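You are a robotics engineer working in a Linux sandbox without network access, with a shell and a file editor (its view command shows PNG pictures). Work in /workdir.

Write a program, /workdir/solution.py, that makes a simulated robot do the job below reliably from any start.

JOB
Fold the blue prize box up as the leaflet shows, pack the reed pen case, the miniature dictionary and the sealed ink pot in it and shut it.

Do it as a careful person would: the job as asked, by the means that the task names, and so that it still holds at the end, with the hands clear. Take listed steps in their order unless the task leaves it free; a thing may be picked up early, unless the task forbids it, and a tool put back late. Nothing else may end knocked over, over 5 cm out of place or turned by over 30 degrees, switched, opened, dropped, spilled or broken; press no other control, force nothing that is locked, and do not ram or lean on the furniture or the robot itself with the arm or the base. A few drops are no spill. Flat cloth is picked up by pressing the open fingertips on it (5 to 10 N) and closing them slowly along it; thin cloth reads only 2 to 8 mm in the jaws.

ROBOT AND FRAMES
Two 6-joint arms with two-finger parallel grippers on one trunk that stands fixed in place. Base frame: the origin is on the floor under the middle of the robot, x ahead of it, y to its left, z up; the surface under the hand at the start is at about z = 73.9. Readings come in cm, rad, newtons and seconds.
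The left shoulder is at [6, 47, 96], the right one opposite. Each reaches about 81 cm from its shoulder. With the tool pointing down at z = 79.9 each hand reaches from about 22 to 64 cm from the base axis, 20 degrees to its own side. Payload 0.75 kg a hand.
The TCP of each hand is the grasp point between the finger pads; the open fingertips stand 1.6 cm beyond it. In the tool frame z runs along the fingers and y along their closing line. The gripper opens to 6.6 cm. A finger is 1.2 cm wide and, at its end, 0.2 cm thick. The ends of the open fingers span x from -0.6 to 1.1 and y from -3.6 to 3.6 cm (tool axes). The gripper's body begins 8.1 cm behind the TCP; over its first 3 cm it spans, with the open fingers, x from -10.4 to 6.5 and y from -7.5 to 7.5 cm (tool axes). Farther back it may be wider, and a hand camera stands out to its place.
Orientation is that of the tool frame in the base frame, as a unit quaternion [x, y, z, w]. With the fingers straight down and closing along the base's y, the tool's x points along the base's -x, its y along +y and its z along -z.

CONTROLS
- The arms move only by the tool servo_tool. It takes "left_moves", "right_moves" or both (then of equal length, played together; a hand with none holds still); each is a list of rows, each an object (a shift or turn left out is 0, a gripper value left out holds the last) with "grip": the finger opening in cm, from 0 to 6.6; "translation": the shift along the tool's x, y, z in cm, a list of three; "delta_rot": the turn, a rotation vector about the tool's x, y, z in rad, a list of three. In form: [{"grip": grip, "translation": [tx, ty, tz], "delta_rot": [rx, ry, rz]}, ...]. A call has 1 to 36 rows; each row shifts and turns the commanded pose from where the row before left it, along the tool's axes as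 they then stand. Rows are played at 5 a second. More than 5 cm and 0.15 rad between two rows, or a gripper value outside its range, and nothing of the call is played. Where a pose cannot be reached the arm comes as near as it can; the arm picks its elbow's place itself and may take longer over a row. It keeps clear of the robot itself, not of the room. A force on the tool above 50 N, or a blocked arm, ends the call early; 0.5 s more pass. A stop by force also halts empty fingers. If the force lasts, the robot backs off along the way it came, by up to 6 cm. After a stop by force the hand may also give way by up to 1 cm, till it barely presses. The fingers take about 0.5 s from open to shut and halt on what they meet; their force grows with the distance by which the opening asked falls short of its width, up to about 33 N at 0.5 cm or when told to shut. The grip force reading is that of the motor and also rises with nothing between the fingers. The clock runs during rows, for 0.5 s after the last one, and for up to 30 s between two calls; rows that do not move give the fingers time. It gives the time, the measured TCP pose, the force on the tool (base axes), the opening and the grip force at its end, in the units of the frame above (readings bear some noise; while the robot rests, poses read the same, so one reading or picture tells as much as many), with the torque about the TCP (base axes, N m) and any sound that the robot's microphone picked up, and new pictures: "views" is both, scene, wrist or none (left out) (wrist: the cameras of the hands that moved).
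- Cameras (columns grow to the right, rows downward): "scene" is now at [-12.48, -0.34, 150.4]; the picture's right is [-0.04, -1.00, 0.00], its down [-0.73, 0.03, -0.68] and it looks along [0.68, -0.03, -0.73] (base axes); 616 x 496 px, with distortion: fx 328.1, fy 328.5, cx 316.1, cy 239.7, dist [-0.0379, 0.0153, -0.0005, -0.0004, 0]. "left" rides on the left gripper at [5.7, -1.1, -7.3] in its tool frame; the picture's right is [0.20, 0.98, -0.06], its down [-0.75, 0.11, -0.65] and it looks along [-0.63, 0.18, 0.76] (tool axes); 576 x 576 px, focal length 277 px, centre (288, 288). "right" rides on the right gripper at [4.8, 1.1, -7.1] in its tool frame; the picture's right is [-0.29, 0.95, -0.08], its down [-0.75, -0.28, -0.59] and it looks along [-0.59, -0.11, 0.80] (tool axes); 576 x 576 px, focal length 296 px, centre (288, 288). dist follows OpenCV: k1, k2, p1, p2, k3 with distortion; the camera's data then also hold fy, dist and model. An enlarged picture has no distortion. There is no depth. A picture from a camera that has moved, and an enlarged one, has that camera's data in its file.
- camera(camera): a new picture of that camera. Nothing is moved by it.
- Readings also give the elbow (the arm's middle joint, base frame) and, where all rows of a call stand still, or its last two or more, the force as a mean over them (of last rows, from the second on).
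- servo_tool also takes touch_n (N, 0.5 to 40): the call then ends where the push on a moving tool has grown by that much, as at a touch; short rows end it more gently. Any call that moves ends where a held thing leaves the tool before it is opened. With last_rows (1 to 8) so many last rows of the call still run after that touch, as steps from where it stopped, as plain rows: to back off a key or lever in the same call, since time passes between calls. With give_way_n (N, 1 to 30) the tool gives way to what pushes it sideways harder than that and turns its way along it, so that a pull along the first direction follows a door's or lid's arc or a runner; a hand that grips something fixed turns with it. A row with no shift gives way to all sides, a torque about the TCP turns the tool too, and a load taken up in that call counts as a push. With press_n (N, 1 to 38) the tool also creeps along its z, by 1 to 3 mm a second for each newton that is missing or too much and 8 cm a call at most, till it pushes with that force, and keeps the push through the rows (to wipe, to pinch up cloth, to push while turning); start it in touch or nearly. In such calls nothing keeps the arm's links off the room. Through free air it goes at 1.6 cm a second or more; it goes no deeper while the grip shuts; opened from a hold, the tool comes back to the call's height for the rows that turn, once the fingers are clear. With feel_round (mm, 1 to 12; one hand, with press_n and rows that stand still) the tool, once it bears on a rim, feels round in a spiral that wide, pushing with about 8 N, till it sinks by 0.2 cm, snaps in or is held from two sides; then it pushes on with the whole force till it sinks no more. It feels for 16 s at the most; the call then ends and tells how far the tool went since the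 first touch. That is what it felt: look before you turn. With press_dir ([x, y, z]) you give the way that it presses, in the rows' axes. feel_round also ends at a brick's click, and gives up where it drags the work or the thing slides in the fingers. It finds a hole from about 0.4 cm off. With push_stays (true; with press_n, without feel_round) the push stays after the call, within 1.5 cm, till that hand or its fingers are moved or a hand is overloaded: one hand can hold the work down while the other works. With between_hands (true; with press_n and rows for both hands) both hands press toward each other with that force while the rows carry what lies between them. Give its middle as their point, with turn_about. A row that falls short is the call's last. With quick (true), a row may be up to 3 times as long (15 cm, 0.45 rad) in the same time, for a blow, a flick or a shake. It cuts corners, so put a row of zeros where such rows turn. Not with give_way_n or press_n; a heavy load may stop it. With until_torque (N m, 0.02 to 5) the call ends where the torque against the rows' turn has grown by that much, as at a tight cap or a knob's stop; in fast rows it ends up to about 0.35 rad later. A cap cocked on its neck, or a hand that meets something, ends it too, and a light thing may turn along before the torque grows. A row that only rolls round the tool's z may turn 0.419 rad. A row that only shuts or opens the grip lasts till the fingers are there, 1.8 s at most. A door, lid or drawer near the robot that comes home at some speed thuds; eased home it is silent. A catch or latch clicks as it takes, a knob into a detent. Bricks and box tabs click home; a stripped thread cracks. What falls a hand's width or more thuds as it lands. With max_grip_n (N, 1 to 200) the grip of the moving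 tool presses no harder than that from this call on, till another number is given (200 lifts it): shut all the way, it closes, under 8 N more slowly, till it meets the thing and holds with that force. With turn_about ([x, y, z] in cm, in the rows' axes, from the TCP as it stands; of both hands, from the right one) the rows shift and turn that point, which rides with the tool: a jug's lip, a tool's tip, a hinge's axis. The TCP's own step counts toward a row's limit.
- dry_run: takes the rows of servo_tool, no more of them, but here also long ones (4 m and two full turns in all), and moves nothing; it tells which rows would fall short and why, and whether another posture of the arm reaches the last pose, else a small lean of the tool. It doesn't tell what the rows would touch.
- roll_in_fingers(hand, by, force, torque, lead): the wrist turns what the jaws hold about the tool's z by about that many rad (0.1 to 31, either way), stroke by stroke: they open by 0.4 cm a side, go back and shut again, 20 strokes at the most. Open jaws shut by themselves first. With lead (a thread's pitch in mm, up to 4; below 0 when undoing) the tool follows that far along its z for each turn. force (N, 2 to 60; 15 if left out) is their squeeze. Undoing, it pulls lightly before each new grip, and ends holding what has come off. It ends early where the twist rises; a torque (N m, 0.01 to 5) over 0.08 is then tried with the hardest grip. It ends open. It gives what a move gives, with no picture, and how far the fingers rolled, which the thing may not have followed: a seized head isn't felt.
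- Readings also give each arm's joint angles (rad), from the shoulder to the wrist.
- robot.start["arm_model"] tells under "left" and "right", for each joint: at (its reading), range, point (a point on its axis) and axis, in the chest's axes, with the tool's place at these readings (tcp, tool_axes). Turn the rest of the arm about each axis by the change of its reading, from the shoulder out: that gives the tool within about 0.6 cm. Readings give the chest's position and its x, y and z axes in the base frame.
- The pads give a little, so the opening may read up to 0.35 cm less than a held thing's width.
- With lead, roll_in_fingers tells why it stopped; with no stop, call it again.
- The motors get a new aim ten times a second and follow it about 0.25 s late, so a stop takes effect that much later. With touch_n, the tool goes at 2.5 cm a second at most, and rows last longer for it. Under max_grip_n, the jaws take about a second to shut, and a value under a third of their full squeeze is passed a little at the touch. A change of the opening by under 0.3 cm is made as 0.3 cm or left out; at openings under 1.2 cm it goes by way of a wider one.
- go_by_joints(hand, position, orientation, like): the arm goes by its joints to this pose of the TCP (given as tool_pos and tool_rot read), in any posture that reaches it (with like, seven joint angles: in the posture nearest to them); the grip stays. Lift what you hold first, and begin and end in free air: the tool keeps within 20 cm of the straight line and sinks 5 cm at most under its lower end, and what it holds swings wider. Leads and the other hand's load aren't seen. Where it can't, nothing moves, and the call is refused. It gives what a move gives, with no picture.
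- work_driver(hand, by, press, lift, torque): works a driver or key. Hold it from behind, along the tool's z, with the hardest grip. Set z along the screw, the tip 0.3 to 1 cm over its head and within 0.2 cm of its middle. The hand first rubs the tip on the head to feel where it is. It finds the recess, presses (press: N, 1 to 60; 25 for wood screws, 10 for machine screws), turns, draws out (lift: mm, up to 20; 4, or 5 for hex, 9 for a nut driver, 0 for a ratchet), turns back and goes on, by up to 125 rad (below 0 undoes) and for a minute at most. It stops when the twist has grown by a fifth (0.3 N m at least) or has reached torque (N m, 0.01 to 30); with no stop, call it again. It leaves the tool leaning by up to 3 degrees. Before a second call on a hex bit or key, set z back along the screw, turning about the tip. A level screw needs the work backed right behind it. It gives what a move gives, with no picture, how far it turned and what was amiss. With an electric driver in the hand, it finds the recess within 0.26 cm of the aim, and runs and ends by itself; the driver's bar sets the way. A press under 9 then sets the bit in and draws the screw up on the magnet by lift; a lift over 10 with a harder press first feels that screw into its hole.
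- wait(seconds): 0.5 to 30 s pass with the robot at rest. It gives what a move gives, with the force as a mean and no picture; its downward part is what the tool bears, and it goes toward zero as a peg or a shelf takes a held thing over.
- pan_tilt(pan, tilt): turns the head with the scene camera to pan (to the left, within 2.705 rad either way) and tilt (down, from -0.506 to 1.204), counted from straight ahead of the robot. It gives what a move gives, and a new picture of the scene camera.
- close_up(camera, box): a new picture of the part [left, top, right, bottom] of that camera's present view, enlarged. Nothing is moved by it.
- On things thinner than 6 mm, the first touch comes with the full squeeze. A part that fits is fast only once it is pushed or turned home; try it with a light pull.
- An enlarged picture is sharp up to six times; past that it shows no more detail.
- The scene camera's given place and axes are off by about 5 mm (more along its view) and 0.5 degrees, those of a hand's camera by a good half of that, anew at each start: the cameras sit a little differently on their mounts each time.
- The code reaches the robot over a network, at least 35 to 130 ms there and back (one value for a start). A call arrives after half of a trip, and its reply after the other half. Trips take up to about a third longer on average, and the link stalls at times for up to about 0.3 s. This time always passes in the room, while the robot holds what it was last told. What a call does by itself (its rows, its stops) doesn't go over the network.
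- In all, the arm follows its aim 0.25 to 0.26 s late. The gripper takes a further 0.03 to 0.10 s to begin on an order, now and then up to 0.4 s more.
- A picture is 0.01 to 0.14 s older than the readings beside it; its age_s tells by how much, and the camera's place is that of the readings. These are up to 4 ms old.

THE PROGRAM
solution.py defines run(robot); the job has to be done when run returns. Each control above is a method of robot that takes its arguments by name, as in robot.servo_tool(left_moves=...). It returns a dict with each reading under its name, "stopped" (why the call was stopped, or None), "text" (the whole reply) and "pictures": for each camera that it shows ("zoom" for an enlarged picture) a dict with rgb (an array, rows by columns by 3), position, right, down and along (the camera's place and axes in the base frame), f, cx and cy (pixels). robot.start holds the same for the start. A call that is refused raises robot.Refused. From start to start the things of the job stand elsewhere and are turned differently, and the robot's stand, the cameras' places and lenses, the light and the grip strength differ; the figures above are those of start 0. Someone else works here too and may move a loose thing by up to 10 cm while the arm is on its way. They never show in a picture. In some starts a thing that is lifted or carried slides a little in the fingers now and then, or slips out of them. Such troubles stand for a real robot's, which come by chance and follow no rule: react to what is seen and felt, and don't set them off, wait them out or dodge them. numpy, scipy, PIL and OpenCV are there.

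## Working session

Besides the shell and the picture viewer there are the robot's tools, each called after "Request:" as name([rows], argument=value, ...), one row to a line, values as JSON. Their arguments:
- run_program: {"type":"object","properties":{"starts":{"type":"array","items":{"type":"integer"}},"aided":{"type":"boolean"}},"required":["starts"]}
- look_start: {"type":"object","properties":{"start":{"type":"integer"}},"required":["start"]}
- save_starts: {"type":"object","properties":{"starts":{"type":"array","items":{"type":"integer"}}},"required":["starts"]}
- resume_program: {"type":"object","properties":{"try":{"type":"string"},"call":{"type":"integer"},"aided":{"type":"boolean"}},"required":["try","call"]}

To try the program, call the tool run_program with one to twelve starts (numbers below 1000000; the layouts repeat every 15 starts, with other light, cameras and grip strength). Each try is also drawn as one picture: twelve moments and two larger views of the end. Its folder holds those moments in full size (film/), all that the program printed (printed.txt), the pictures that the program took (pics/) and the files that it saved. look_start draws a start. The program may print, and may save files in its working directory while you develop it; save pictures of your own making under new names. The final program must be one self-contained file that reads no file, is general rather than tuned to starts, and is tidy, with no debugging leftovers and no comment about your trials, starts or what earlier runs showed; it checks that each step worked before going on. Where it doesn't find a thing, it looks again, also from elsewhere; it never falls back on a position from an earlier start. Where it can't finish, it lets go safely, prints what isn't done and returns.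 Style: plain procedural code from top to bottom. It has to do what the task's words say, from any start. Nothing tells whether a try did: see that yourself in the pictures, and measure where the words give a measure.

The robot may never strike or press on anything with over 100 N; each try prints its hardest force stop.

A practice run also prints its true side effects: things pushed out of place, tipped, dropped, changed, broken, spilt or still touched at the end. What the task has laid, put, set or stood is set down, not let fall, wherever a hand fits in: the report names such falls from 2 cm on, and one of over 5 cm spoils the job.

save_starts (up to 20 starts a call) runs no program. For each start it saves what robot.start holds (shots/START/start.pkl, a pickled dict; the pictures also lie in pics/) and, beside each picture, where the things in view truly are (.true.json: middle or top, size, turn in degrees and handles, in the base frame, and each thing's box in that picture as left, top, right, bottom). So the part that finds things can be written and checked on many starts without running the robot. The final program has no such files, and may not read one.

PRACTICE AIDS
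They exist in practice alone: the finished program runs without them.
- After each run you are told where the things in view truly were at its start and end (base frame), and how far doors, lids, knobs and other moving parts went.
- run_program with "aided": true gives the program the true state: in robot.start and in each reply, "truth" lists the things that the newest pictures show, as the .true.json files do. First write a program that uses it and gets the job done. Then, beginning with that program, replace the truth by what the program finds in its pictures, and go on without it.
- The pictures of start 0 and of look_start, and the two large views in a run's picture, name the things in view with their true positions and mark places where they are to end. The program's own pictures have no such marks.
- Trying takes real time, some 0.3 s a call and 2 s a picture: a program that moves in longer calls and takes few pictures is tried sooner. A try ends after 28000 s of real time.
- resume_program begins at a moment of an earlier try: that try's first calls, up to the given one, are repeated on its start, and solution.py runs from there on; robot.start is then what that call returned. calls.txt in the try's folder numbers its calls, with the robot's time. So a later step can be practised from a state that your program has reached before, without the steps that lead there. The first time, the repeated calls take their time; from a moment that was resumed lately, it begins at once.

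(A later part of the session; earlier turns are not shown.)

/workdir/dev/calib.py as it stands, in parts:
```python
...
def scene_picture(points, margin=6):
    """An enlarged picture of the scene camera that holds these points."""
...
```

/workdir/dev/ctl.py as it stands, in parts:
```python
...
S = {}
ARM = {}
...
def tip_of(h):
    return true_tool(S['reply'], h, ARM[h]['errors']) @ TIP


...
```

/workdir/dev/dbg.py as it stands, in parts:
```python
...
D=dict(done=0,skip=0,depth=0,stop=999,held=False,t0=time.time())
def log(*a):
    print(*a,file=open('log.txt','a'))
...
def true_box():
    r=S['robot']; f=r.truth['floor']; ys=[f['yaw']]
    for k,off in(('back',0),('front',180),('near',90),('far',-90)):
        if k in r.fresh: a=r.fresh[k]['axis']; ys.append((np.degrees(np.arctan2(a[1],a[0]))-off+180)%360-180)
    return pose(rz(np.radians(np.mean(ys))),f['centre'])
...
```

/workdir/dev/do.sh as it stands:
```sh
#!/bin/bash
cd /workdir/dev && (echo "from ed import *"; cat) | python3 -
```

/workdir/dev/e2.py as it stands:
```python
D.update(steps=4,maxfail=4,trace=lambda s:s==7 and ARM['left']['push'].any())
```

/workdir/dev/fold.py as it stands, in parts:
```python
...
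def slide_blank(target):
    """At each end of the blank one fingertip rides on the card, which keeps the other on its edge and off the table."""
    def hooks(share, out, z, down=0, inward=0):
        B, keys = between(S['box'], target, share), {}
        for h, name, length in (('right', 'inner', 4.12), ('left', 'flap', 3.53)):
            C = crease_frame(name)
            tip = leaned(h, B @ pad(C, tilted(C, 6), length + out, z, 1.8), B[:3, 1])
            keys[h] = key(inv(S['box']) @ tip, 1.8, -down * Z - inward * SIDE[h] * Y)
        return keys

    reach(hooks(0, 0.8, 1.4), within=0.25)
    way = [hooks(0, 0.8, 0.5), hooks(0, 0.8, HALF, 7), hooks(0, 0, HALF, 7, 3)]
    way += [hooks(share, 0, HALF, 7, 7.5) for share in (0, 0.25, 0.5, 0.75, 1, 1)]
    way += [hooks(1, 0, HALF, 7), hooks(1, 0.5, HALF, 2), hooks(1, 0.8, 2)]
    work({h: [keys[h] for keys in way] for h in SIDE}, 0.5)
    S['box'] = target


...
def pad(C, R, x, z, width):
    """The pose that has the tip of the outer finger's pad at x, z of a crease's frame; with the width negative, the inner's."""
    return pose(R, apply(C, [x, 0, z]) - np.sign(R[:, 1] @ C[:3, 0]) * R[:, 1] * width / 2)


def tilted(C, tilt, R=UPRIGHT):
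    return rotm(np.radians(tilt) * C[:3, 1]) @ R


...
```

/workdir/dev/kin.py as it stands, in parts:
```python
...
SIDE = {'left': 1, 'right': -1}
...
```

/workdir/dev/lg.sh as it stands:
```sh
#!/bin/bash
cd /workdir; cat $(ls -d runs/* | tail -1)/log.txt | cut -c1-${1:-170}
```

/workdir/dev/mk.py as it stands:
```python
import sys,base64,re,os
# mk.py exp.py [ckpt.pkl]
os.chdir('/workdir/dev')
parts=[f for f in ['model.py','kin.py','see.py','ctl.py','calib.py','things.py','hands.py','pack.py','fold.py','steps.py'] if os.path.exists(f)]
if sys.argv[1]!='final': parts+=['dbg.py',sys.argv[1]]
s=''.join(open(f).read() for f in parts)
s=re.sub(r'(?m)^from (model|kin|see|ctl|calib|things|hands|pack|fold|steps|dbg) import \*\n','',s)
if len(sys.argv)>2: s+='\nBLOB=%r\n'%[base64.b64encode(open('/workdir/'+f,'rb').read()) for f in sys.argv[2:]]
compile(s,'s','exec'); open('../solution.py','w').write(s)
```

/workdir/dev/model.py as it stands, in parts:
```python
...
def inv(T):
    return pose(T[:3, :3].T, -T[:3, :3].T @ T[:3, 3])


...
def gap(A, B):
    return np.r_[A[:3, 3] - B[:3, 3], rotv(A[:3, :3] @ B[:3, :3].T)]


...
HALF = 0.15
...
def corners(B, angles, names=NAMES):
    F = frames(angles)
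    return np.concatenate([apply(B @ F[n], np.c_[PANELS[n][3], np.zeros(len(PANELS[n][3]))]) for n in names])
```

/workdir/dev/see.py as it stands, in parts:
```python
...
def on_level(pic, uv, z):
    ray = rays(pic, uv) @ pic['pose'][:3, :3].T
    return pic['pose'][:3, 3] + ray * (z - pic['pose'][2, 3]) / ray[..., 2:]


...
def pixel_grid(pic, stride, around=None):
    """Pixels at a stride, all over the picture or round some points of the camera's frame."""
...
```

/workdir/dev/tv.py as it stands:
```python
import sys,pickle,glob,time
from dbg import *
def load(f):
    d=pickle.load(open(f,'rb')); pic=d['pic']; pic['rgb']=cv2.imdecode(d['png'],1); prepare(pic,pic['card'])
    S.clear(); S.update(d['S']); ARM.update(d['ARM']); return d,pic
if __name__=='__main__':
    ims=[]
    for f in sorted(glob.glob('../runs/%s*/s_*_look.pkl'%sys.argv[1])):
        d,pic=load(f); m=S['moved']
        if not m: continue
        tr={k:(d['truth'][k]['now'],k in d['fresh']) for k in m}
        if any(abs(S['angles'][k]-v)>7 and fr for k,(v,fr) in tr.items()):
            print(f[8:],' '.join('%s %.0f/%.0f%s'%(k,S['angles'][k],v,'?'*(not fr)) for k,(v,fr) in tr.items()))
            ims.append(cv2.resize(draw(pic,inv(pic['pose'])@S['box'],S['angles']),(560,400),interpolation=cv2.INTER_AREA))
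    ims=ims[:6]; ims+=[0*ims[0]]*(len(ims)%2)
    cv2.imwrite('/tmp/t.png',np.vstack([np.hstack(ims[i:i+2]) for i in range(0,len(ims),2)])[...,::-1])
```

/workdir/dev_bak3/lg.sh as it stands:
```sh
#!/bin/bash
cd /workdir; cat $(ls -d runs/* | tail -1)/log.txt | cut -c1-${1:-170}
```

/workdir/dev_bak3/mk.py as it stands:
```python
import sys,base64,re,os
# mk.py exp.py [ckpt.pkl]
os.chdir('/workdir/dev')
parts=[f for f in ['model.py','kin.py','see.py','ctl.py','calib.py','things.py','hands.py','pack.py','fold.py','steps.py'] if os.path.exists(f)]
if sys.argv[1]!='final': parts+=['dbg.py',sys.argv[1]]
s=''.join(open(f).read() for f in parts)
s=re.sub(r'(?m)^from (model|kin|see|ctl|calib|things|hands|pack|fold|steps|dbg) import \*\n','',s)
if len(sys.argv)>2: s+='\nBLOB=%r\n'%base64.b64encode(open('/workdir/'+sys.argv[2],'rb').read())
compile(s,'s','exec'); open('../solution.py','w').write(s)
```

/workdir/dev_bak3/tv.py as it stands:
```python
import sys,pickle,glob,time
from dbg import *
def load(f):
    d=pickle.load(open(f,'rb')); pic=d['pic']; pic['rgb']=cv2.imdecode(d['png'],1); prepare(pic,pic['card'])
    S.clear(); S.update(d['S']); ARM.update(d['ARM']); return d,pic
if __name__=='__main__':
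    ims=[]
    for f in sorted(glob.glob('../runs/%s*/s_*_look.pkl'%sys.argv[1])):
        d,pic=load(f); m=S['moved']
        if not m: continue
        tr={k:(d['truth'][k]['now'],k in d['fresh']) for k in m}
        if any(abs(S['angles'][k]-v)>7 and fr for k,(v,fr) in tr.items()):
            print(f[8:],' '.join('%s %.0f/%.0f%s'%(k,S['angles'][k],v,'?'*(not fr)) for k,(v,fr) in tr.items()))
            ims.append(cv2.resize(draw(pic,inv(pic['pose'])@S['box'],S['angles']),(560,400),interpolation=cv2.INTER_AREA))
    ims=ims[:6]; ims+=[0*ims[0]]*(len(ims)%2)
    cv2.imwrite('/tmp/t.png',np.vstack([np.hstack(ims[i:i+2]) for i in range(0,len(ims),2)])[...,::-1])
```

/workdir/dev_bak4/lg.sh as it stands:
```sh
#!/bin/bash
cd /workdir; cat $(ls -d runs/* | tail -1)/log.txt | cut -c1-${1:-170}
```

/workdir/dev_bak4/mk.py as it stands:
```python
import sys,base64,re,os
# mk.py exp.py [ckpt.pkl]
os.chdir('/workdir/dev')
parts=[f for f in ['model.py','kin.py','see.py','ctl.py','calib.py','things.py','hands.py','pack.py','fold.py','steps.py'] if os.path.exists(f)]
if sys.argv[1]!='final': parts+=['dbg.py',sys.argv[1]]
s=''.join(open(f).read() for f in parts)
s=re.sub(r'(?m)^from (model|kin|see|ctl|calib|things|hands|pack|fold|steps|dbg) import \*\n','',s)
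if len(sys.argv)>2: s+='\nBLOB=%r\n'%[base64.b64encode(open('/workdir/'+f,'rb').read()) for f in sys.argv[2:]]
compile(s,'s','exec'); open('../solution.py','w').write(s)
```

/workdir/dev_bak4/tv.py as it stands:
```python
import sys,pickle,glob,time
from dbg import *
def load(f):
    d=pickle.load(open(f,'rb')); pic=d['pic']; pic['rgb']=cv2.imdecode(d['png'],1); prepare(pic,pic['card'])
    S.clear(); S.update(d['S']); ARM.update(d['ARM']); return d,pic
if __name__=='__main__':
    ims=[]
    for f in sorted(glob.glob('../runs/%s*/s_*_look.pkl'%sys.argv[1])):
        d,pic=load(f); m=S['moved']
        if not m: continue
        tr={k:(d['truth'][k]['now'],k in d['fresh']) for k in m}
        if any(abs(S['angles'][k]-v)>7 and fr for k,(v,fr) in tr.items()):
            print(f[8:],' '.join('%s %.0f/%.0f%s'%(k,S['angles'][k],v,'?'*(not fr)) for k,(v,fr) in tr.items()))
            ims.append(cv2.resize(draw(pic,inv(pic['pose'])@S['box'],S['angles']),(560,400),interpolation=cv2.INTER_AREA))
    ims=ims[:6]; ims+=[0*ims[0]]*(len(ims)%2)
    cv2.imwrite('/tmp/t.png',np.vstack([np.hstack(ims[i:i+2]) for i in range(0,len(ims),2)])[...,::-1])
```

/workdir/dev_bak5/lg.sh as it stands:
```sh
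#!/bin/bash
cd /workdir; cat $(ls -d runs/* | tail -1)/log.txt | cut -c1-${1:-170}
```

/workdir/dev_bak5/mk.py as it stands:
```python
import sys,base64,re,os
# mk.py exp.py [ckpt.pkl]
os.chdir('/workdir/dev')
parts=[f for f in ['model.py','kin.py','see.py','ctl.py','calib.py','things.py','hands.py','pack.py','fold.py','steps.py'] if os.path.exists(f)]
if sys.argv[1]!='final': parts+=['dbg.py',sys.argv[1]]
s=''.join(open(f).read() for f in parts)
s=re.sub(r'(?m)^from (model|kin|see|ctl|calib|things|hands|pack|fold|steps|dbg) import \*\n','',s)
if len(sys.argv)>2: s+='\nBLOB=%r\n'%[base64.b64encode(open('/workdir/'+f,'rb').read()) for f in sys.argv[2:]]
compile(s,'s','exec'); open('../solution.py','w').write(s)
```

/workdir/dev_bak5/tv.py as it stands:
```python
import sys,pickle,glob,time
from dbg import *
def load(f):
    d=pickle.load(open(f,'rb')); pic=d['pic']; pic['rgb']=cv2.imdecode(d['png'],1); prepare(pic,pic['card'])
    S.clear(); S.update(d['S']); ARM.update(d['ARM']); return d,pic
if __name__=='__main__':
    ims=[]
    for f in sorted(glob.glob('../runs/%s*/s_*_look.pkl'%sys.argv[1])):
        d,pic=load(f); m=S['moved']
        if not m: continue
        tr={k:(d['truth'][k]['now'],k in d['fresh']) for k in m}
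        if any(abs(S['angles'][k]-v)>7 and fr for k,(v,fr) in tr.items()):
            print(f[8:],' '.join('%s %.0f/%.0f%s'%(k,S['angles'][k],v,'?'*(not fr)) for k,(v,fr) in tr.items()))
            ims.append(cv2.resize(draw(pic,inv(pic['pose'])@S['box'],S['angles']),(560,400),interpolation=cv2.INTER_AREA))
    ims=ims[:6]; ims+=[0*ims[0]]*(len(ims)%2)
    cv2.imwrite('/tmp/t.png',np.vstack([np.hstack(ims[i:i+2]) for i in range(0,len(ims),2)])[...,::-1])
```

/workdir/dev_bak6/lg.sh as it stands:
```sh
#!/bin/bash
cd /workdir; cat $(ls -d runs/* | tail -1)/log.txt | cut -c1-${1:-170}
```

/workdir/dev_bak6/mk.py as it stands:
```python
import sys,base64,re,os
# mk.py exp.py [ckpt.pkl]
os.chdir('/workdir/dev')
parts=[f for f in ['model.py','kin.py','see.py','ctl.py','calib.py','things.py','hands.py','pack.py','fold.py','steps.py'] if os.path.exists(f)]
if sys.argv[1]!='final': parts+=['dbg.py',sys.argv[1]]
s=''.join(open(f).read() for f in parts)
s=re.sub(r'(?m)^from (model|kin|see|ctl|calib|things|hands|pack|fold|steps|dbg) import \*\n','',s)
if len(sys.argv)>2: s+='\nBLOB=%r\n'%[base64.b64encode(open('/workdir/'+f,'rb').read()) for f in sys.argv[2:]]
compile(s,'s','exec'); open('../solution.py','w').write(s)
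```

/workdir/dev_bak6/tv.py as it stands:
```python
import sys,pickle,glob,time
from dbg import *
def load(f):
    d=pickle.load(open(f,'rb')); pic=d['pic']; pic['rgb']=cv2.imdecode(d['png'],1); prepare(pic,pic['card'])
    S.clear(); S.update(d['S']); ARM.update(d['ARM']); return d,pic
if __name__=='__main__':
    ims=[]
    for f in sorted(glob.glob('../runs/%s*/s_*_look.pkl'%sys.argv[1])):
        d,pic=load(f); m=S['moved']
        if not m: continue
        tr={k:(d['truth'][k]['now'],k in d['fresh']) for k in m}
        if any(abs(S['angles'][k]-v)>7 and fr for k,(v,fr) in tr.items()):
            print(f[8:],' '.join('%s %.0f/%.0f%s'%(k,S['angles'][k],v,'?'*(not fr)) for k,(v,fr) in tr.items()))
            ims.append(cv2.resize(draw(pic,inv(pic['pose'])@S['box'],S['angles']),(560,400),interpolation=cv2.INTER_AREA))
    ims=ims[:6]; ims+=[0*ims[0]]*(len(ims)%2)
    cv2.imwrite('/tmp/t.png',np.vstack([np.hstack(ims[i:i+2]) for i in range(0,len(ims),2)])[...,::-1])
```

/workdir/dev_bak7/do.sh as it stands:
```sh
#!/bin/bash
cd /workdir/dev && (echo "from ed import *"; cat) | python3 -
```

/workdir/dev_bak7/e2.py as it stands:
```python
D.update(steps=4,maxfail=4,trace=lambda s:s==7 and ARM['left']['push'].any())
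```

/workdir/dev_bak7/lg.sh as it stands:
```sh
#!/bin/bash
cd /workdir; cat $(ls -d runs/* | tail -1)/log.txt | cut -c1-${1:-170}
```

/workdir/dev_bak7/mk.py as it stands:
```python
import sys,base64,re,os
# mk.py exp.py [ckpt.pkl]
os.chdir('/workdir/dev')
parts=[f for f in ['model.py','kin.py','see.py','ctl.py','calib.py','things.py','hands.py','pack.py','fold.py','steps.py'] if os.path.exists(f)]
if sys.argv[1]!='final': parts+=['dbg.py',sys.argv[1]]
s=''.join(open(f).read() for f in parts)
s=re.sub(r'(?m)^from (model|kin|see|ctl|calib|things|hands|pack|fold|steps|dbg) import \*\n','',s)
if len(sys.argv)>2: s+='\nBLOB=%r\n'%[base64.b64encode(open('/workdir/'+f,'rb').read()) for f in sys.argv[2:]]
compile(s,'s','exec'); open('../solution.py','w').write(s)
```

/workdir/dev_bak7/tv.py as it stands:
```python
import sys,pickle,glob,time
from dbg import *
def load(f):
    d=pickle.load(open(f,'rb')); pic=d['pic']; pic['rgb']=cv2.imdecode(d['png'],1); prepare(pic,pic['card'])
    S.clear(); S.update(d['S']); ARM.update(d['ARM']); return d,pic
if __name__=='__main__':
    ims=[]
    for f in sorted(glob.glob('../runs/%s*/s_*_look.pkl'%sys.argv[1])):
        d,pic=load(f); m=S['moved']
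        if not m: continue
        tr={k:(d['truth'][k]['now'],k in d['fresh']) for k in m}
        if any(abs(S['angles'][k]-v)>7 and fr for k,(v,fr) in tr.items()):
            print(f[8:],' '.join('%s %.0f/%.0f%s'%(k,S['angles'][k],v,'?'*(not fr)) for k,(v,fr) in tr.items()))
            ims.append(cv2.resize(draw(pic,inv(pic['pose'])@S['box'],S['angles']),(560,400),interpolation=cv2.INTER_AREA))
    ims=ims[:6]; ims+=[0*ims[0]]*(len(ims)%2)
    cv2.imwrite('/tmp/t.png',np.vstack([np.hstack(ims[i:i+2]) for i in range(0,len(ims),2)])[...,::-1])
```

```bash
cd /workdir; cat > dev/e4.py <<'E'
D.update(steps=1,maxfail=3)
_w3=work; _sb=slide_blank
def slide_blank(t):
    D['on']=1; _sb(t); D['on']=0
def work(p,*a,**o):
    if not D.get('on') or len(p['left'])<2: return _w3(p,*a,**o)
    for i in range(len(p['left'])):
        _w3({h:p[h][i:i+1] for h in p},*a,**o)
        if i in (0,4,6) or i>8: continue
        scene_picture(corners(S['box'],S['angles']),14); t=S['robot'].truth; T=S['scene']@S['toff']@true_box(); s=''
        for h in SIDE:
            P=inv(T)@tip_of(h); s+=' %s e%s on%s tilt %.1f F%s'%(h[0],gap(tip_of(h),ARM[h]['goal'])[:3].round(1),P[:2,3].round(1),abs(np.degrees(np.arcsin(P[2,1]))),np.round(S['reply'][h+'_wrist_force']).astype(int))
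        log(i,s,t['floor']['centre'][:2],t['floor']['yaw'])
E
python3 dev/mk.py e4.py runs/098_start79/ck_06*
```

```text
(no output)
```

Request:
resume_program(try="098_start79", call=53, aided=true)

```text
start 79: the program ran to its end; ended at 152 s after 79 calls; force stops 0; side effects: none; picture: runs/104_start79/film.png
truly, at the start (base frame, cm): blue prize box middle [43.6, -11.6, 74.1], turned 26.0 degrees; reed pen case middle [57.6, 34.8, 75.0], turned 16.0 degrees; blue prize box inside top [43.5, -11.5, 74.2], turned 26.0 degrees; miniature dictionary middle [52.2, -32.3, 75.3], turned -94.0 degrees; sealed ink pot middle [42.1, -37.6, 75.4], turned -116.0 degrees; blue prize box left lid wing middle [27.2, -0.2, 74.1], turned to 0.0 degrees (shut 90.0, open 0.0); blue prize box lid middle [36.2, 3.8, 74.1], turned to -0.0 degrees (shut 90.0, open 0.0); blue prize box lid flap middle [32.7, 10.8, 74.1], turned to 0.0 degrees (shut 90.0, open 0.0); blue prize box left front ear middle [37.8, -24.5, 74.1], turned to -0.0 degrees (shut 90.0, open 0.0); blue prize box left back ear middle [30.1, -8.5, 74.1], turned to 0.0 degrees (shut 90.0, open 0.0); blue prize box back wall middle [39.8, -3.7, 74.1], turned to -0.0 degrees (shut 90.0, open 0.0); blue prize box inner wall middle [49.6, -24.0, 74.1], turned to 0.0 degrees (shut 90.0, open 0.0); blue prize box wall top middle [48.5, -21.8, 74.1], turned to -0.0 degrees (shut 90.0, open 0.0); blue prize box front wall middle [47.4, -19.6, 74.1], turned to -0.0 degrees (shut 90.0, open 0.0); blue prize box left side middle [33.9, -16.4, 74.1], turned to 0.0 degrees (shut 90.0, open 0.0); blue prize box right lid wing middle [44.9, 8.3, 74.1], turned to 0.0 degrees (shut 90.0, open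 0.0)
truly, at the end (base frame, cm): blue prize box middle [39.9, -9.3, 74.1], turned 1.0 degrees; reed pen case middle [57.6, 34.8, 75.0], turned 16.0 degrees; blue prize box inside top [39.9, -9.2, 74.2], turned 1.0 degrees; miniature dictionary middle [53.2, -36.2, 75.3], turned -90.0 degrees; sealed ink pot middle [42.1, -37.6, 75.4], turned -116.0 degrees; blue prize box lid flap middle [39.3, 15.6, 74.1], turned to 0.0 degrees (shut 90.0, open 0.0); blue prize box inner wall middle [40.2, -23.1, 74.1], turned to 0.0 degrees (shut 90.0, open 0.0); blue prize box wall top middle [40.1, -20.6, 74.1], turned to -0.0 degrees (shut 90.0, open 0.0); blue prize box lid middle [39.5, 7.8, 74.1], turned to 0.0 degrees (shut 90.0, open 0.0); blue prize box front wall middle [40.1, -18.2, 74.1], turned to -0.0 degrees (shut 90.0, open 0.0); blue prize box left front ear middle [29.3, -18.6, 74.1], turned to 0.0 degrees (shut 90.0, open 0.0); blue prize box left lid wing middle [29.7, 7.8, 74.1], turned to -0.0 degrees (shut 90.0, open 0.0); blue prize box right lid wing middle [49.3, 8.3, 74.1], turned to 0.0 degrees (shut 90.0, open 0.0); blue prize box right front ear middle [50.9, -18.1, 74.1], turned to 0.0 degrees (shut 90.0, open 0.0); blue prize box back wall middle [39.7, -0.5, 74.1], turned to -0.0 degrees (shut 90.0, open 0.0); blue prize box left back ear middle [28.9, -0.8, 74.1], turned to 0.0 degrees (shut 90.0, open 0.0)
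truly, parts that move: blue prize box left lid wing turns from 90 (shut) to 0 (open) degrees: 0 at the start, 0 to 0 on the way, -0 at the end; blue prize box lid turns from 90 (shut) to 0 (open) degrees: -0 at the start, -0 to 0.1 on the way, 0 at the end; blue prize box lid flap turns from 90 (shut) to 0 (open) degrees: 0 at the start, 0 to 0 on the way, 0 at the end; blue prize box left front ear turns from 90 (shut) to 0 (open) degrees: -0 at the start, -0 to -0 on the way, 0 at the end; blue prize box left back ear turns from 90 (shut) to 0 (open) degrees: 0 at the start, 0 to 0 on the way, 0 at the end; blue prize box back wall turns from 90 (shut) to 0 (open) degrees: -0 at the start, -0 to -0 on the way, -0 at the end; blue prize box inner wall turns from 90 (shut) to 0 (open) degrees: 0 at the start, 0 to 0 on the way, 0 at the end; blue prize box wall top turns from 90 (shut) to 0 (open) degrees: -0 at the start, -0 to -0 on the way, -0 at the end
failed slide_box  80
failed slide_box  107
```

```bash
cd /workdir && dev/lg.sh | tr -s ' ' | cut -c1-170
```

```text
== 7 slide_box #53 t76 real 38
 CHECK 54 {'right far': -0.9}
 look #55 d0.0 s0.85 (43.1 -11.3 25.7) 
 look #60 d0.0 s0.84 (43.1 -11.3 25.7) 
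1 l e[-0.5 0.4 -0.6] on[-0.2 27.2] tilt 4.8 F[-1 0 4] r e[-0.4 -0.2 -0.3] on[ -0.5 -15.7] tilt 5.9 F[-4 -2 10] [43.6, -11.6] 26.0
2 l e[-0.2 -0.2 -0.2] on[-0.2 25.4] tilt 6.2 F[-4 5 2] r e[-0.5 0.3 -0.2] on[ -0.5 -14.8] tilt 6.5 F[2 0 1] [43.5, -11.2] 26.0
3 l e[ 0.4 -1.1 0.2] on[ 0. 23.6] tilt 8.3 F[ 0 0 -4] r e[-0.9 0.8 -0.2] on[ -0.4 -14.9] tilt 6.6 F[ 4 1 -2] [43.0, -10.6] 26.0
5 l e[ 0.3 -1.2 0.1] on[ 2.5 23.5] tilt 8.2 F[-5 4 2] r e[-0.4 0.9 -0.3] on[ -0.4 -14.9] tilt 6.6 F[8 2 1] [40.7, -9.7] 17.0
7 l e[ 0.3 -1.1 -0.1] on[ 5.3 23.6] tilt 7.6 F[-5 4 1] r e[-0.2 0.5 -0.3] on[ -0.7 -15. ] tilt 6.0 F[6 2 0] [38.2, -8.7] 8.0
8 l e[ 0.3 -1.1 -0.1] on[ 5.3 23.6] tilt 7.6 F[-5 4 2] r e[-0.2 0.5 -0.3] on[ -0.7 -15. ] tilt 6.1 F[6 3 0] [38.2, -8.7] 8.0
 look #80 d2.4 s0.86 (37.8 -8.6 8.4) 
 FAILED slide_box 
== 7 slide_box #80 t103 real 66
 look #82 d0.0 s0.87 (37.8 -8.6 8.4) 
 look #87 d0.0 s0.86 (37.8 -8.6 8.4) 
1 l e[-0.3 0.3 -0.6] on[-0.3 27. ] tilt 5.5 F[ 2 -1 4] r e[-0.2 -0.2 -0.3] on[ -0.2 -15.8] tilt 5.9 F[-2 -1 11] [38.3, -9.0] 9.0
2 l e[-0.1 0.1 -0.5] on[-0.6 25.6] tilt 5.6 F[-8 11 5] r e[ 0.2 -0.4 -0.3] on[ -0.2 -15.7] tilt 5.8 F[-7 -9 11] [38.6, -8.5] 8.0
3 l e[ 0.4 -1.2 0. ] on[-0.5 24. ] tilt 7.6 F[ 1 -1 -4] r e[-0.1 0.5 -0.2] on[ -0.2 -15. ] tilt 6.2 F[-2 -2 -1] [38.6, -8.3] 8.0
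5 l e[-0. -1. -0.1] on[ 1.7 23.9] tilt 7.3 F[-6 4 2] r e[ 0. 0.7 -0.3] on[ -0.3 -15.1] tilt 6.4 F[ 3 2 -3] [38.5, -8.3] 8.0
7 l e[-0.2 -1.1 -0.2] on[ 4. 23.6] tilt 7.1 F[-6 4 2] r e[-0. 0.5 -0.3] on[ -0.6 -15.3] tilt 6.2 F[ 6 3 -3] [38.5, -8.5] 7.0
8 l e[-0.2 -1.1 -0.2] on[ 4.1 23.6] tilt 7.1 F[-4 4 3] r e[-0.1 0.6 -0.3] on[ -0.5 -15.2] tilt 6.3 F[ 5 4 -2] [38.4, -8.5] 7.0
 look #107 d2.2 s0.87 (37.9 -8.4 7.4) 
 FAILED slide_box 
== 7 slide_box #107 t129 real 90
 look #109 d0.0 s0.87 (37.9 -8.4 7.4) 
 look #112 d0.0 s0.85 (37.9 -8.4 7.4) 
1 l e[-0.3 0.2 -0.6] on[-0.3 27. ] tilt 5.5 F[ 1 -1 6] r e[-0.3 -0.2 -0.3] on[ -0.4 -15.8] tilt 5.4 F[-1 0 5] [38.4, -8.8] 7.0
2 l e[ 0. 0.1 -0.6] on[-0. 25.6] tilt 6.1 F[-6 9 3] r e[-0.1 -0.2 -0.3] on[ -0.3 -15.5] tilt 5.7 F[-6 -7 6] [38.5, -8.4] 8.0
3 l e[ 0.3 -0.3 -0.4] on[-0.1 25.5] tilt 6.8 F[-1 7 -3] r e[ 0. 0. -0.2] on[ -0.4 -14.9] tilt 5.7 F[ 2 -7 -3] [38.8, -8.7] 7.0
5 l e[-0.1 -0.2 -0.5] on[ 0. 25.6] tilt 6.5 F[-8 11 2] r e[ 0.1 0.1 -0.2] on[ -0.3 -14.9] tilt 5.9 F[ 7 -2 -2] [39.3, -9.0] 4.0
7 l e[-0.2 -0.2 -0.6] on[ 0. 25.5] tilt 6.2 F[-7 10 2] r e[ 0.2 0.1 -0.3] on[ -0.3 -15. ] tilt 5.8 F[ 4 -2 -1] [40.1, -9.2] 1.0
8 l e[-0.2 -0.2 -0.6] on[ 0.1 25.5] tilt 6.2 F[-6 10 3] r e[ 0.2 0.1 -0.3] on[ -0.3 -15. ] tilt 5.8 F[ 6 -2 -1] [40.1, -9.2] 1.0
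 look #132 d0.2 s0.90 (39.4 -8.9 1.1) 
```

```bash
cd /workdir && dev/do.sh <<'E'
sub('fold.py',"pad(C, tilted(C, 6), length + out, z, 1.8)","pad(C, tilted(C, 7), length + out, z, 1.8)")
sub('fold.py',"hooks(0, 0, HALF, 7, 3)]","hooks(0, 0, HALF, 9, 2), hooks(0, 0, HALF, 13, 3)]")
sub('fold.py',"hooks(share, 0, HALF, 7, 7.5)","hooks(share, 0, HALF, 13, 7.5)")
E
echo "D.update(stop=7,maxfail=4)" > dev/e2.py; python3 dev/mk.py e2.py
```

```text
(no output)
```

Request:
run_program(starts=[79,66,70], aided=true)

```text
start 79: the program ran to its end; ended at 99 s after 67 calls; force stops 0; side effects: none; picture: runs/105_start79/film.png
truly, at the start (base frame, cm): blue prize box middle [43.6, -11.6, 74.1], turned 26.0 degrees; reed pen case middle [57.6, 34.8, 75.0], turned 16.0 degrees; blue prize box inside top [43.5, -11.5, 74.2], turned 26.0 degrees; miniature dictionary middle [52.2, -32.3, 75.3], turned -94.0 degrees; sealed ink pot middle [42.1, -37.6, 75.4], turned -116.0 degrees; blue prize box left lid wing middle [27.2, -0.2, 74.1], turned to 0.0 degrees (shut 90.0, open 0.0); blue prize box lid middle [36.2, 3.8, 74.1], turned to -0.0 degrees (shut 90.0, open 0.0); blue prize box lid flap middle [32.7, 10.8, 74.1], turned to 0.0 degrees (shut 90.0, open 0.0); blue prize box left front ear middle [37.8, -24.5, 74.1], turned to -0.0 degrees (shut 90.0, open 0.0); blue prize box left back ear middle [30.1, -8.5, 74.1], turned to 0.0 degrees (shut 90.0, open 0.0); blue prize box back wall middle [39.8, -3.7, 74.1], turned to -0.0 degrees (shut 90.0, open 0.0); blue prize box inner wall middle [49.6, -24.0, 74.1], turned to 0.0 degrees (shut 90.0, open 0.0); blue prize box wall top middle [48.5, -21.8, 74.1], turned to -0.0 degrees (shut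 90.0, open 0.0); blue prize box front wall middle [47.4, -19.6, 74.1], turned to -0.0 degrees (shut 90.0, open 0.0); blue prize box left side middle [33.9, -16.4, 74.1], turned to 0.0 degrees (shut 90.0, open 0.0); blue prize box right lid wing middle [44.9, 8.3, 74.1], turned to 0.0 degrees (shut 90.0, open 0.0)
truly, at the end (base frame, cm): blue prize box middle [39.2, -8.1, 74.1], turned 3.0 degrees; blue prize box inside top [39.2, -7.9, 74.2], turned 3.0 degrees; miniature dictionary middle [53.1, -36.3, 75.3], turned -90.0 degrees; sealed ink pot middle [42.1, -37.6, 75.4], turned -116.0 degrees; blue prize box lid flap middle [37.8, 16.9, 74.1], turned to -0.0 degrees (shut 90.0, open 0.0); blue prize box inner wall middle [39.9, -21.8, 74.1], turned to 0.0 degrees (shut 90.0, open 0.0); blue prize box lid middle [38.3, 9.0, 74.1], turned to 0.0 degrees (shut 90.0, open 0.0); blue prize box wall top middle [39.8, -19.4, 74.1], turned to -0.0 degrees (shut 90.0, open 0.0); blue prize box front wall middle [39.6, -16.9, 74.1], turned to 0.0 degrees (shut 90.0, open 0.0); blue prize box left lid wing middle [28.5, 8.8, 74.1], turned to -0.0 degrees (shut 90.0, open 0.0); blue prize box left front ear middle [28.9, -17.7, 74.1], turned to 0.0 degrees (shut 90.0, open 0.0); blue prize box right lid wing middle [48.0, 9.8, 74.1], turned to 0.0 degrees (shut 90.0, open 0.0); blue prize box back wall middle [38.7, 0.7, 74.1], turned to -0.0 degrees (shut 90.0, open 0.0); blue prize box right front ear middle [50.4, -16.5, 74.1], turned to 0.0 degrees (shut 90.0, open 0.0); blue prize box left back ear middle [27.9, 0.1, 74.1], turned to 0.0 degrees (shut 90.0, open 0.0); blue prize box right back ear middle [49.5, 1.3, 74.1], turned to 0.0 degrees (shut 90.0, open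 0.0)
truly, parts that move: blue prize box left lid wing turns from 90 (shut) to 0 (open) degrees: 0 at the start, 0 to 0 on the way, -0 at the end; blue prize box lid turns from 90 (shut) to 0 (open) degrees: -0 at the start, -0 to -0 on the way, 0 at the end; blue prize box lid flap turns from 90 (shut) to 0 (open) degrees: 0 at the start, 0 to 0 on the way, -0 at the end; blue prize box left front ear turns from 90 (shut) to 0 (open) degrees: -0 at the start, -0 to -0 on the way, 0 at the end; blue prize box left back ear turns from 90 (shut) to 0 (open) degrees: 0 at the start, 0 to 0 on the way, 0 at the end; blue prize box back wall turns from 90 (shut) to 0 (open) degrees: -0 at the start, -0 to -0 on the way, -0 at the end; blue prize box inner wall turns from 90 (shut) to 0 (open) degrees: 0 at the start, 0 to 0 on the way, 0 at the end; blue prize box wall top turns from 90 (shut) to 0 (open) degrees: -0 at the start, -0 to -0 on the way, -0 at the end

start 66: the program ran to its end; ended at 97 s after 67 calls; force stops 0; side effects: none; picture: runs/105_start66/film.png
truly, at the start (base frame, cm): blue prize box middle [40.3, -6.4, 74.6], turned 4.0 degrees; reed pen case middle [40.1, 31.8, 75.5], turned 10.0 degrees; blue prize box inside top [40.3, -6.2, 74.7], turned 4.0 degrees; miniature dictionary middle [50.1, -36.1, 75.8], turned -127.0 degrees; sealed ink pot middle [54.5, -25.7, 76.2], turned -128.0 degrees; blue prize box left front ear middle [30.2, -16.2, 74.6], turned to -0.0 degrees (shut 90.0, open 0.0); blue prize box left lid wing middle [29.4, 10.3, 74.6], turned to 0.0 degrees (shut 90.0, open 0.0); blue prize box inner wall middle [41.3, -20.1, 74.6], turned to 0.0 degrees (shut 90.0, open 0.0); blue prize box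 left back ear middle [29.0, 1.6, 74.6], turned to 0.0 degrees (shut 90.0, open 0.0); blue prize box wall top middle [41.1, -17.7, 74.6], turned to -0.0 degrees (shut 90.0, open 0.0); blue prize box front wall middle [40.9, -15.2, 74.6], turned to -0.0 degrees (shut 90.0, open 0.0); blue prize box lid middle [39.2, 10.7, 74.6], turned to -0.0 degrees (shut 90.0, open 0.0); blue prize box back wall middle [39.7, 2.4, 74.6], turned to -0.0 degrees (shut 90.0, open 0.0); blue prize box left side middle [29.6, -7.1, 74.6], turned to 0.0 degrees (shut 90.0, open 0.0); blue prize box lid flap middle [38.6, 18.5, 74.6], turned to 0.0 degrees (shut 90.0, open 0.0); blue prize box right front ear middle [51.7, -14.7, 74.6], turned to -0.0 degrees (shut 90.0, open 0.0)
truly, at the end (base frame, cm): blue prize box middle [38.8, -9.2, 74.6], turned -1.0 degrees; reed pen case middle [40.1, 31.8, 75.5], turned 10.0 degrees; blue prize box inside top [38.8, -9.0, 74.7], turned -1.0 degrees; miniature dictionary middle [50.1, -36.1, 75.8], turned -127.0 degrees; sealed ink pot middle [41.3, -40.6, 76.2], turned 179.0 degrees; blue prize box lid flap middle [39.2, 15.8, 74.6], turned to 0.0 degrees (shut 90.0, open 0.0); blue prize box inner wall middle [38.6, -23.0, 74.6], turned to 0.0 degrees (shut 90.0, open 0.0); blue prize box wall top middle [38.6, -20.5, 74.6], turned to -0.0 degrees (shut 90.0, open 0.0); blue prize box lid middle [39.1, 7.9, 74.6], turned to 0.0 degrees (shut 90.0, open 0.0); blue prize box front wall middle [38.7, -18.0, 74.6], turned to 0.0 degrees (shut 90.0, open 0.0); blue prize box left lid wing middle [29.3, 8.4, 74.6], turned to 0.0 degrees (shut 90.0, open 0.0); blue prize box left front ear middle [27.9, -18.1, 74.6], turned to 0.0 degrees (shut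 90.0, open 0.0); blue prize box right lid wing middle [48.9, 8.0, 74.6], turned to 0.0 degrees (shut 90.0, open 0.0); blue prize box right front ear middle [49.5, -18.4, 74.6], turned to 0.0 degrees (shut 90.0, open 0.0); blue prize box back wall middle [39.0, -0.4, 74.6], turned to -0.0 degrees (shut 90.0, open 0.0); blue prize box left back ear middle [28.2, -0.3, 74.6], turned to 0.0 degrees (shut 90.0, open 0.0)
truly, parts that move: blue prize box left front ear turns from 90 (shut) to 0 (open) degrees: -0 at the start, -0 to -0 on the way, 0 at the end; blue prize box left lid wing turns from 90 (shut) to 0 (open) degrees: 0 at the start, 0 to 0 on the way, 0 at the end; blue prize box inner wall turns from 90 (shut) to 0 (open) degrees: 0 at the start, 0 to 0 on the way, 0 at the end; blue prize box left back ear turns from 90 (shut) to 0 (open) degrees: 0 at the start, 0 to 0 on the way, 0 at the end; blue prize box wall top turns from 90 (shut) to 0 (open) degrees: -0 at the start, -0 to -0 on the way, -0 at the end; blue prize box front wall turns from 90 (shut) to 0 (open) degrees: -0 at the start, -0 to -0 on the way, 0 at the end; blue prize box lid turns from 90 (shut) to 0 (open) degrees: -0 at the start, -0 to -0 on the way, 0 at the end; blue prize box back wall turns from 90 (shut) to 0 (open) degrees: -0 at the start, -0 to -0 on the way, -0 at the end

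start 70: the program ran to its end; ended at 121 s after 87 calls; force stops 0; side effects: none; picture: runs/105_start70/film.png
truly, at the start (base frame, cm): blue prize box middle [42.3, -16.5, 74.7], turned -9.0 degrees; reed pen case middle [52.0, 20.1, 75.7], turned -10.0 degrees; blue prize box inside top [42.3, -16.4, 74.9], turned -9.0 degrees; miniature dictionary middle [60.5, -35.7, 75.9], turned -59.0 degrees; sealed ink pot middle [34.9, -35.3, 76.2], turned -122.0 degrees; blue prize box left back ear middle [33.0, -6.2, 74.7], turned to 0.0 degrees (shut 90.0, open 0.0); blue prize box left lid wing middle [35.3, 2.2, 74.7], turned to 0.0 degrees (shut 90.0, open 0.0); blue prize box inner wall middle [40.2, -30.1, 74.7], turned to 0.0 degrees (shut 90.0, open 0.0); blue prize box wall top middle [40.6, -27.7, 74.7], turned to -0.0 degrees (shut 90.0, open 0.0); blue prize box front wall middle [40.9, -25.2, 74.7], turned to -0.0 degrees (shut 90.0, open 0.0); blue prize box left side middle [31.6, -14.9, 74.7], turned to 0.0 degrees (shut 90.0, open 0.0); blue prize box lid middle [44.9, 0.4, 74.7], turned to -0.0 degrees (shut 90.0, open 0.0); blue prize box back wall middle [43.7, -7.8, 74.7], turned to -0.0 degrees (shut 90.0, open 0.0); blue prize box right front ear middle [51.6, -27.1, 74.7], turned to -0.0 degrees (shut 90.0, open 0.0); blue prize box left front ear middle [30.2, -23.8, 74.7], turned to -0.0 degrees (shut 90.0, open 0.0); blue prize box lid flap middle [46.2, 8.2, 74.7], turned to 0.0 degrees (shut 90.0, open 0.0)
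truly, at the end (base frame, cm): blue prize box middle [39.5, -9.4, 74.8], turned 0.0 degrees; reed pen case middle [51.9, 31.1, 75.7], turned 0.0 degrees; blue prize box inside top [39.5, -9.2, 74.9], turned 0.0 degrees; miniature dictionary middle [60.5, -35.7, 75.9], turned -59.0 degrees; sealed ink pot middle [29.2, -38.5, 76.2], turned -122.0 degrees; blue prize box lid flap middle [39.4, 15.6, 74.7], turned to -0.0 degrees (shut 90.0, open 0.0); blue prize box inner wall middle [39.6, -23.2, 74.7], turned to 0.0 degrees (shut 90.0, open 0.0); blue prize box wall top middle [39.6, -20.7, 74.7], turned to 0.0 degrees (shut 90.0, open 0.0); blue prize box front wall middle [39.5, -18.2, 74.8], turned to -0.0 degrees (shut 90.0, open 0.0); blue prize box lid middle [39.4, 7.7, 74.7], turned to 0.0 degrees (shut 90.0, open 0.0); blue prize box left front ear middle [28.8, -18.5, 74.8], turned to 0.0 degrees (shut 90.0, open 0.0); blue prize box left lid wing middle [29.6, 7.9, 74.8], turned to 0.0 degrees (shut 90.0, open 0.0); blue prize box right lid wing middle [49.2, 8.0, 74.8], turned to 0.0 degrees (shut 90.0, open 0.0); blue prize box right front ear middle [50.3, -18.4, 74.8], turned to 0.0 degrees (shut 90.0, open 0.0); blue prize box back wall middle [39.4, -0.6, 74.8], turned to -0.0 degrees (shut 90.0, open 0.0); blue prize box left side middle [28.7, -9.5, 74.8], turned to 0.0 degrees (shut 90.0, open 0.0)
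truly, parts that move: blue prize box left back ear turns from 90 (shut) to 0 (open) degrees: 0 at the start, 0 to 0 on the way, 0 at the end; blue prize box left lid wing turns from 90 (shut) to 0 (open) degrees: 0 at the start, 0 to 0 on the way, 0 at the end; blue prize box inner wall turns from 90 (shut) to 0 (open) degrees: 0 at the start, 0 to 0 on the way, 0 at the end; blue prize box wall top turns from 90 (shut) to 0 (open) degrees: -0 at the start, -0 to -0 on the way, 0 at the end; blue prize box front wall turns from 90 (shut) to 0 (open) degrees: -0 at the start, -0 to -0 on the way, -0 at the end; blue prize box left side turns from 90 (shut) to 0 (open) degrees: 0 at the start, 0 to 0 on the way, 0 at the end; blue prize box lid turns from 90 (shut) to 0 (open) degrees: -0 at the start, -0 to -0 on the way, 0 at the end; blue prize box back wall turns from 90 (shut) to 0 (open) degrees: -0 at the start, -0 to -0 on the way, -0 at the end
make room sealed ink pot: it is no longer there
```

```bash
cd /workdir && for r in runs/105_*; do echo $r; sed -n '/== 7/,$p' $r/log.txt | tr -s ' ' | cut -c1-100; done
```

```text
runs/105_start66
== 7 slide_box #59 t81 real 66
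 look #61 d0.0 s0.88 (41.2 -6.0 4.6) 
 look #64 d0.0 s0.87 (41.2 -6.0 4.6) 
 look #67 d0.4 s0.88 (39.7 -8.8 -0.2) 
runs/105_start70
== 7 slide_box #77 t98 real 79
 look #79 d0.0 s0.81 (42.4 -16.5 -9.0) 
 look #83 d0.0 s0.79 (42.4 -16.5 -9.0) 
 look #87 d0.5 s0.83 (39.7 -9.4 0.1) 
runs/105_start79
== 7 slide_box #57 t79 real 62
 CHECK 58 {'right far': -1.0}
 look #59 d0.0 s0.85 (43.1 -11.3 25.6) 
 look #63 d0.0 s0.83 (43.1 -11.3 25.6) 
 look #67 d1.5 s0.91 (38.7 -7.7 2.9) 
```

```bash
cd /workdir/dev; cat > /tmp/l.py <<'E'
import sys; sys.path.insert(0,'/workdir/dev')
from tv import *
ims=[]
for r in sorted(glob.glob('../runs/098_*')):
    best=None
    for f in sorted(glob.glob(r+'/s_03*_case.pkl'))[:2]:
        d,pic=load(f); im=pic['rgb']; hsv=cv2.cvtColor(im,cv2.COLOR_RGB2HSV)
        P=on_level(pic,pixel_grid(pic,1),S['box'][2,3])
        m=((hsv[...,1]<45)&(hsv[...,2]>np.percentile(hsv[...,2],80))&(P[...,0]>52)&(P[...,0]<100)&(abs(P[...,1])<55)).astype('u1')
        n,l,st,_=cv2.connectedComponentsWithStats(cv2.morphologyEx(m,cv2.MORPH_CLOSE,np.ones((7,7))))
        for i in range(1,n):
            x,y,w,h,a=st[i]; b=(pic['blue'][y:y+h,x:x+w]>.5).mean()
            if .02<b<.4 and (best is None or a>best[0]): best=(a,im[y:y+h,x:x+w])
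    if best: ims.append(cv2.resize(best[1],(400,260),interpolation=cv2.INTER_CUBIC))
ims=(ims+[0*ims[0]]*3)[:len(ims)+(-len(ims)%4)]
cv2.imwrite('/tmp/t.png',np.vstack([np.hstack(ims[i:i+4]) for i in range(0,len(ims),4)])[...,::-1])
E
python3 /tmp/l.py
```

```text
(no output)
```

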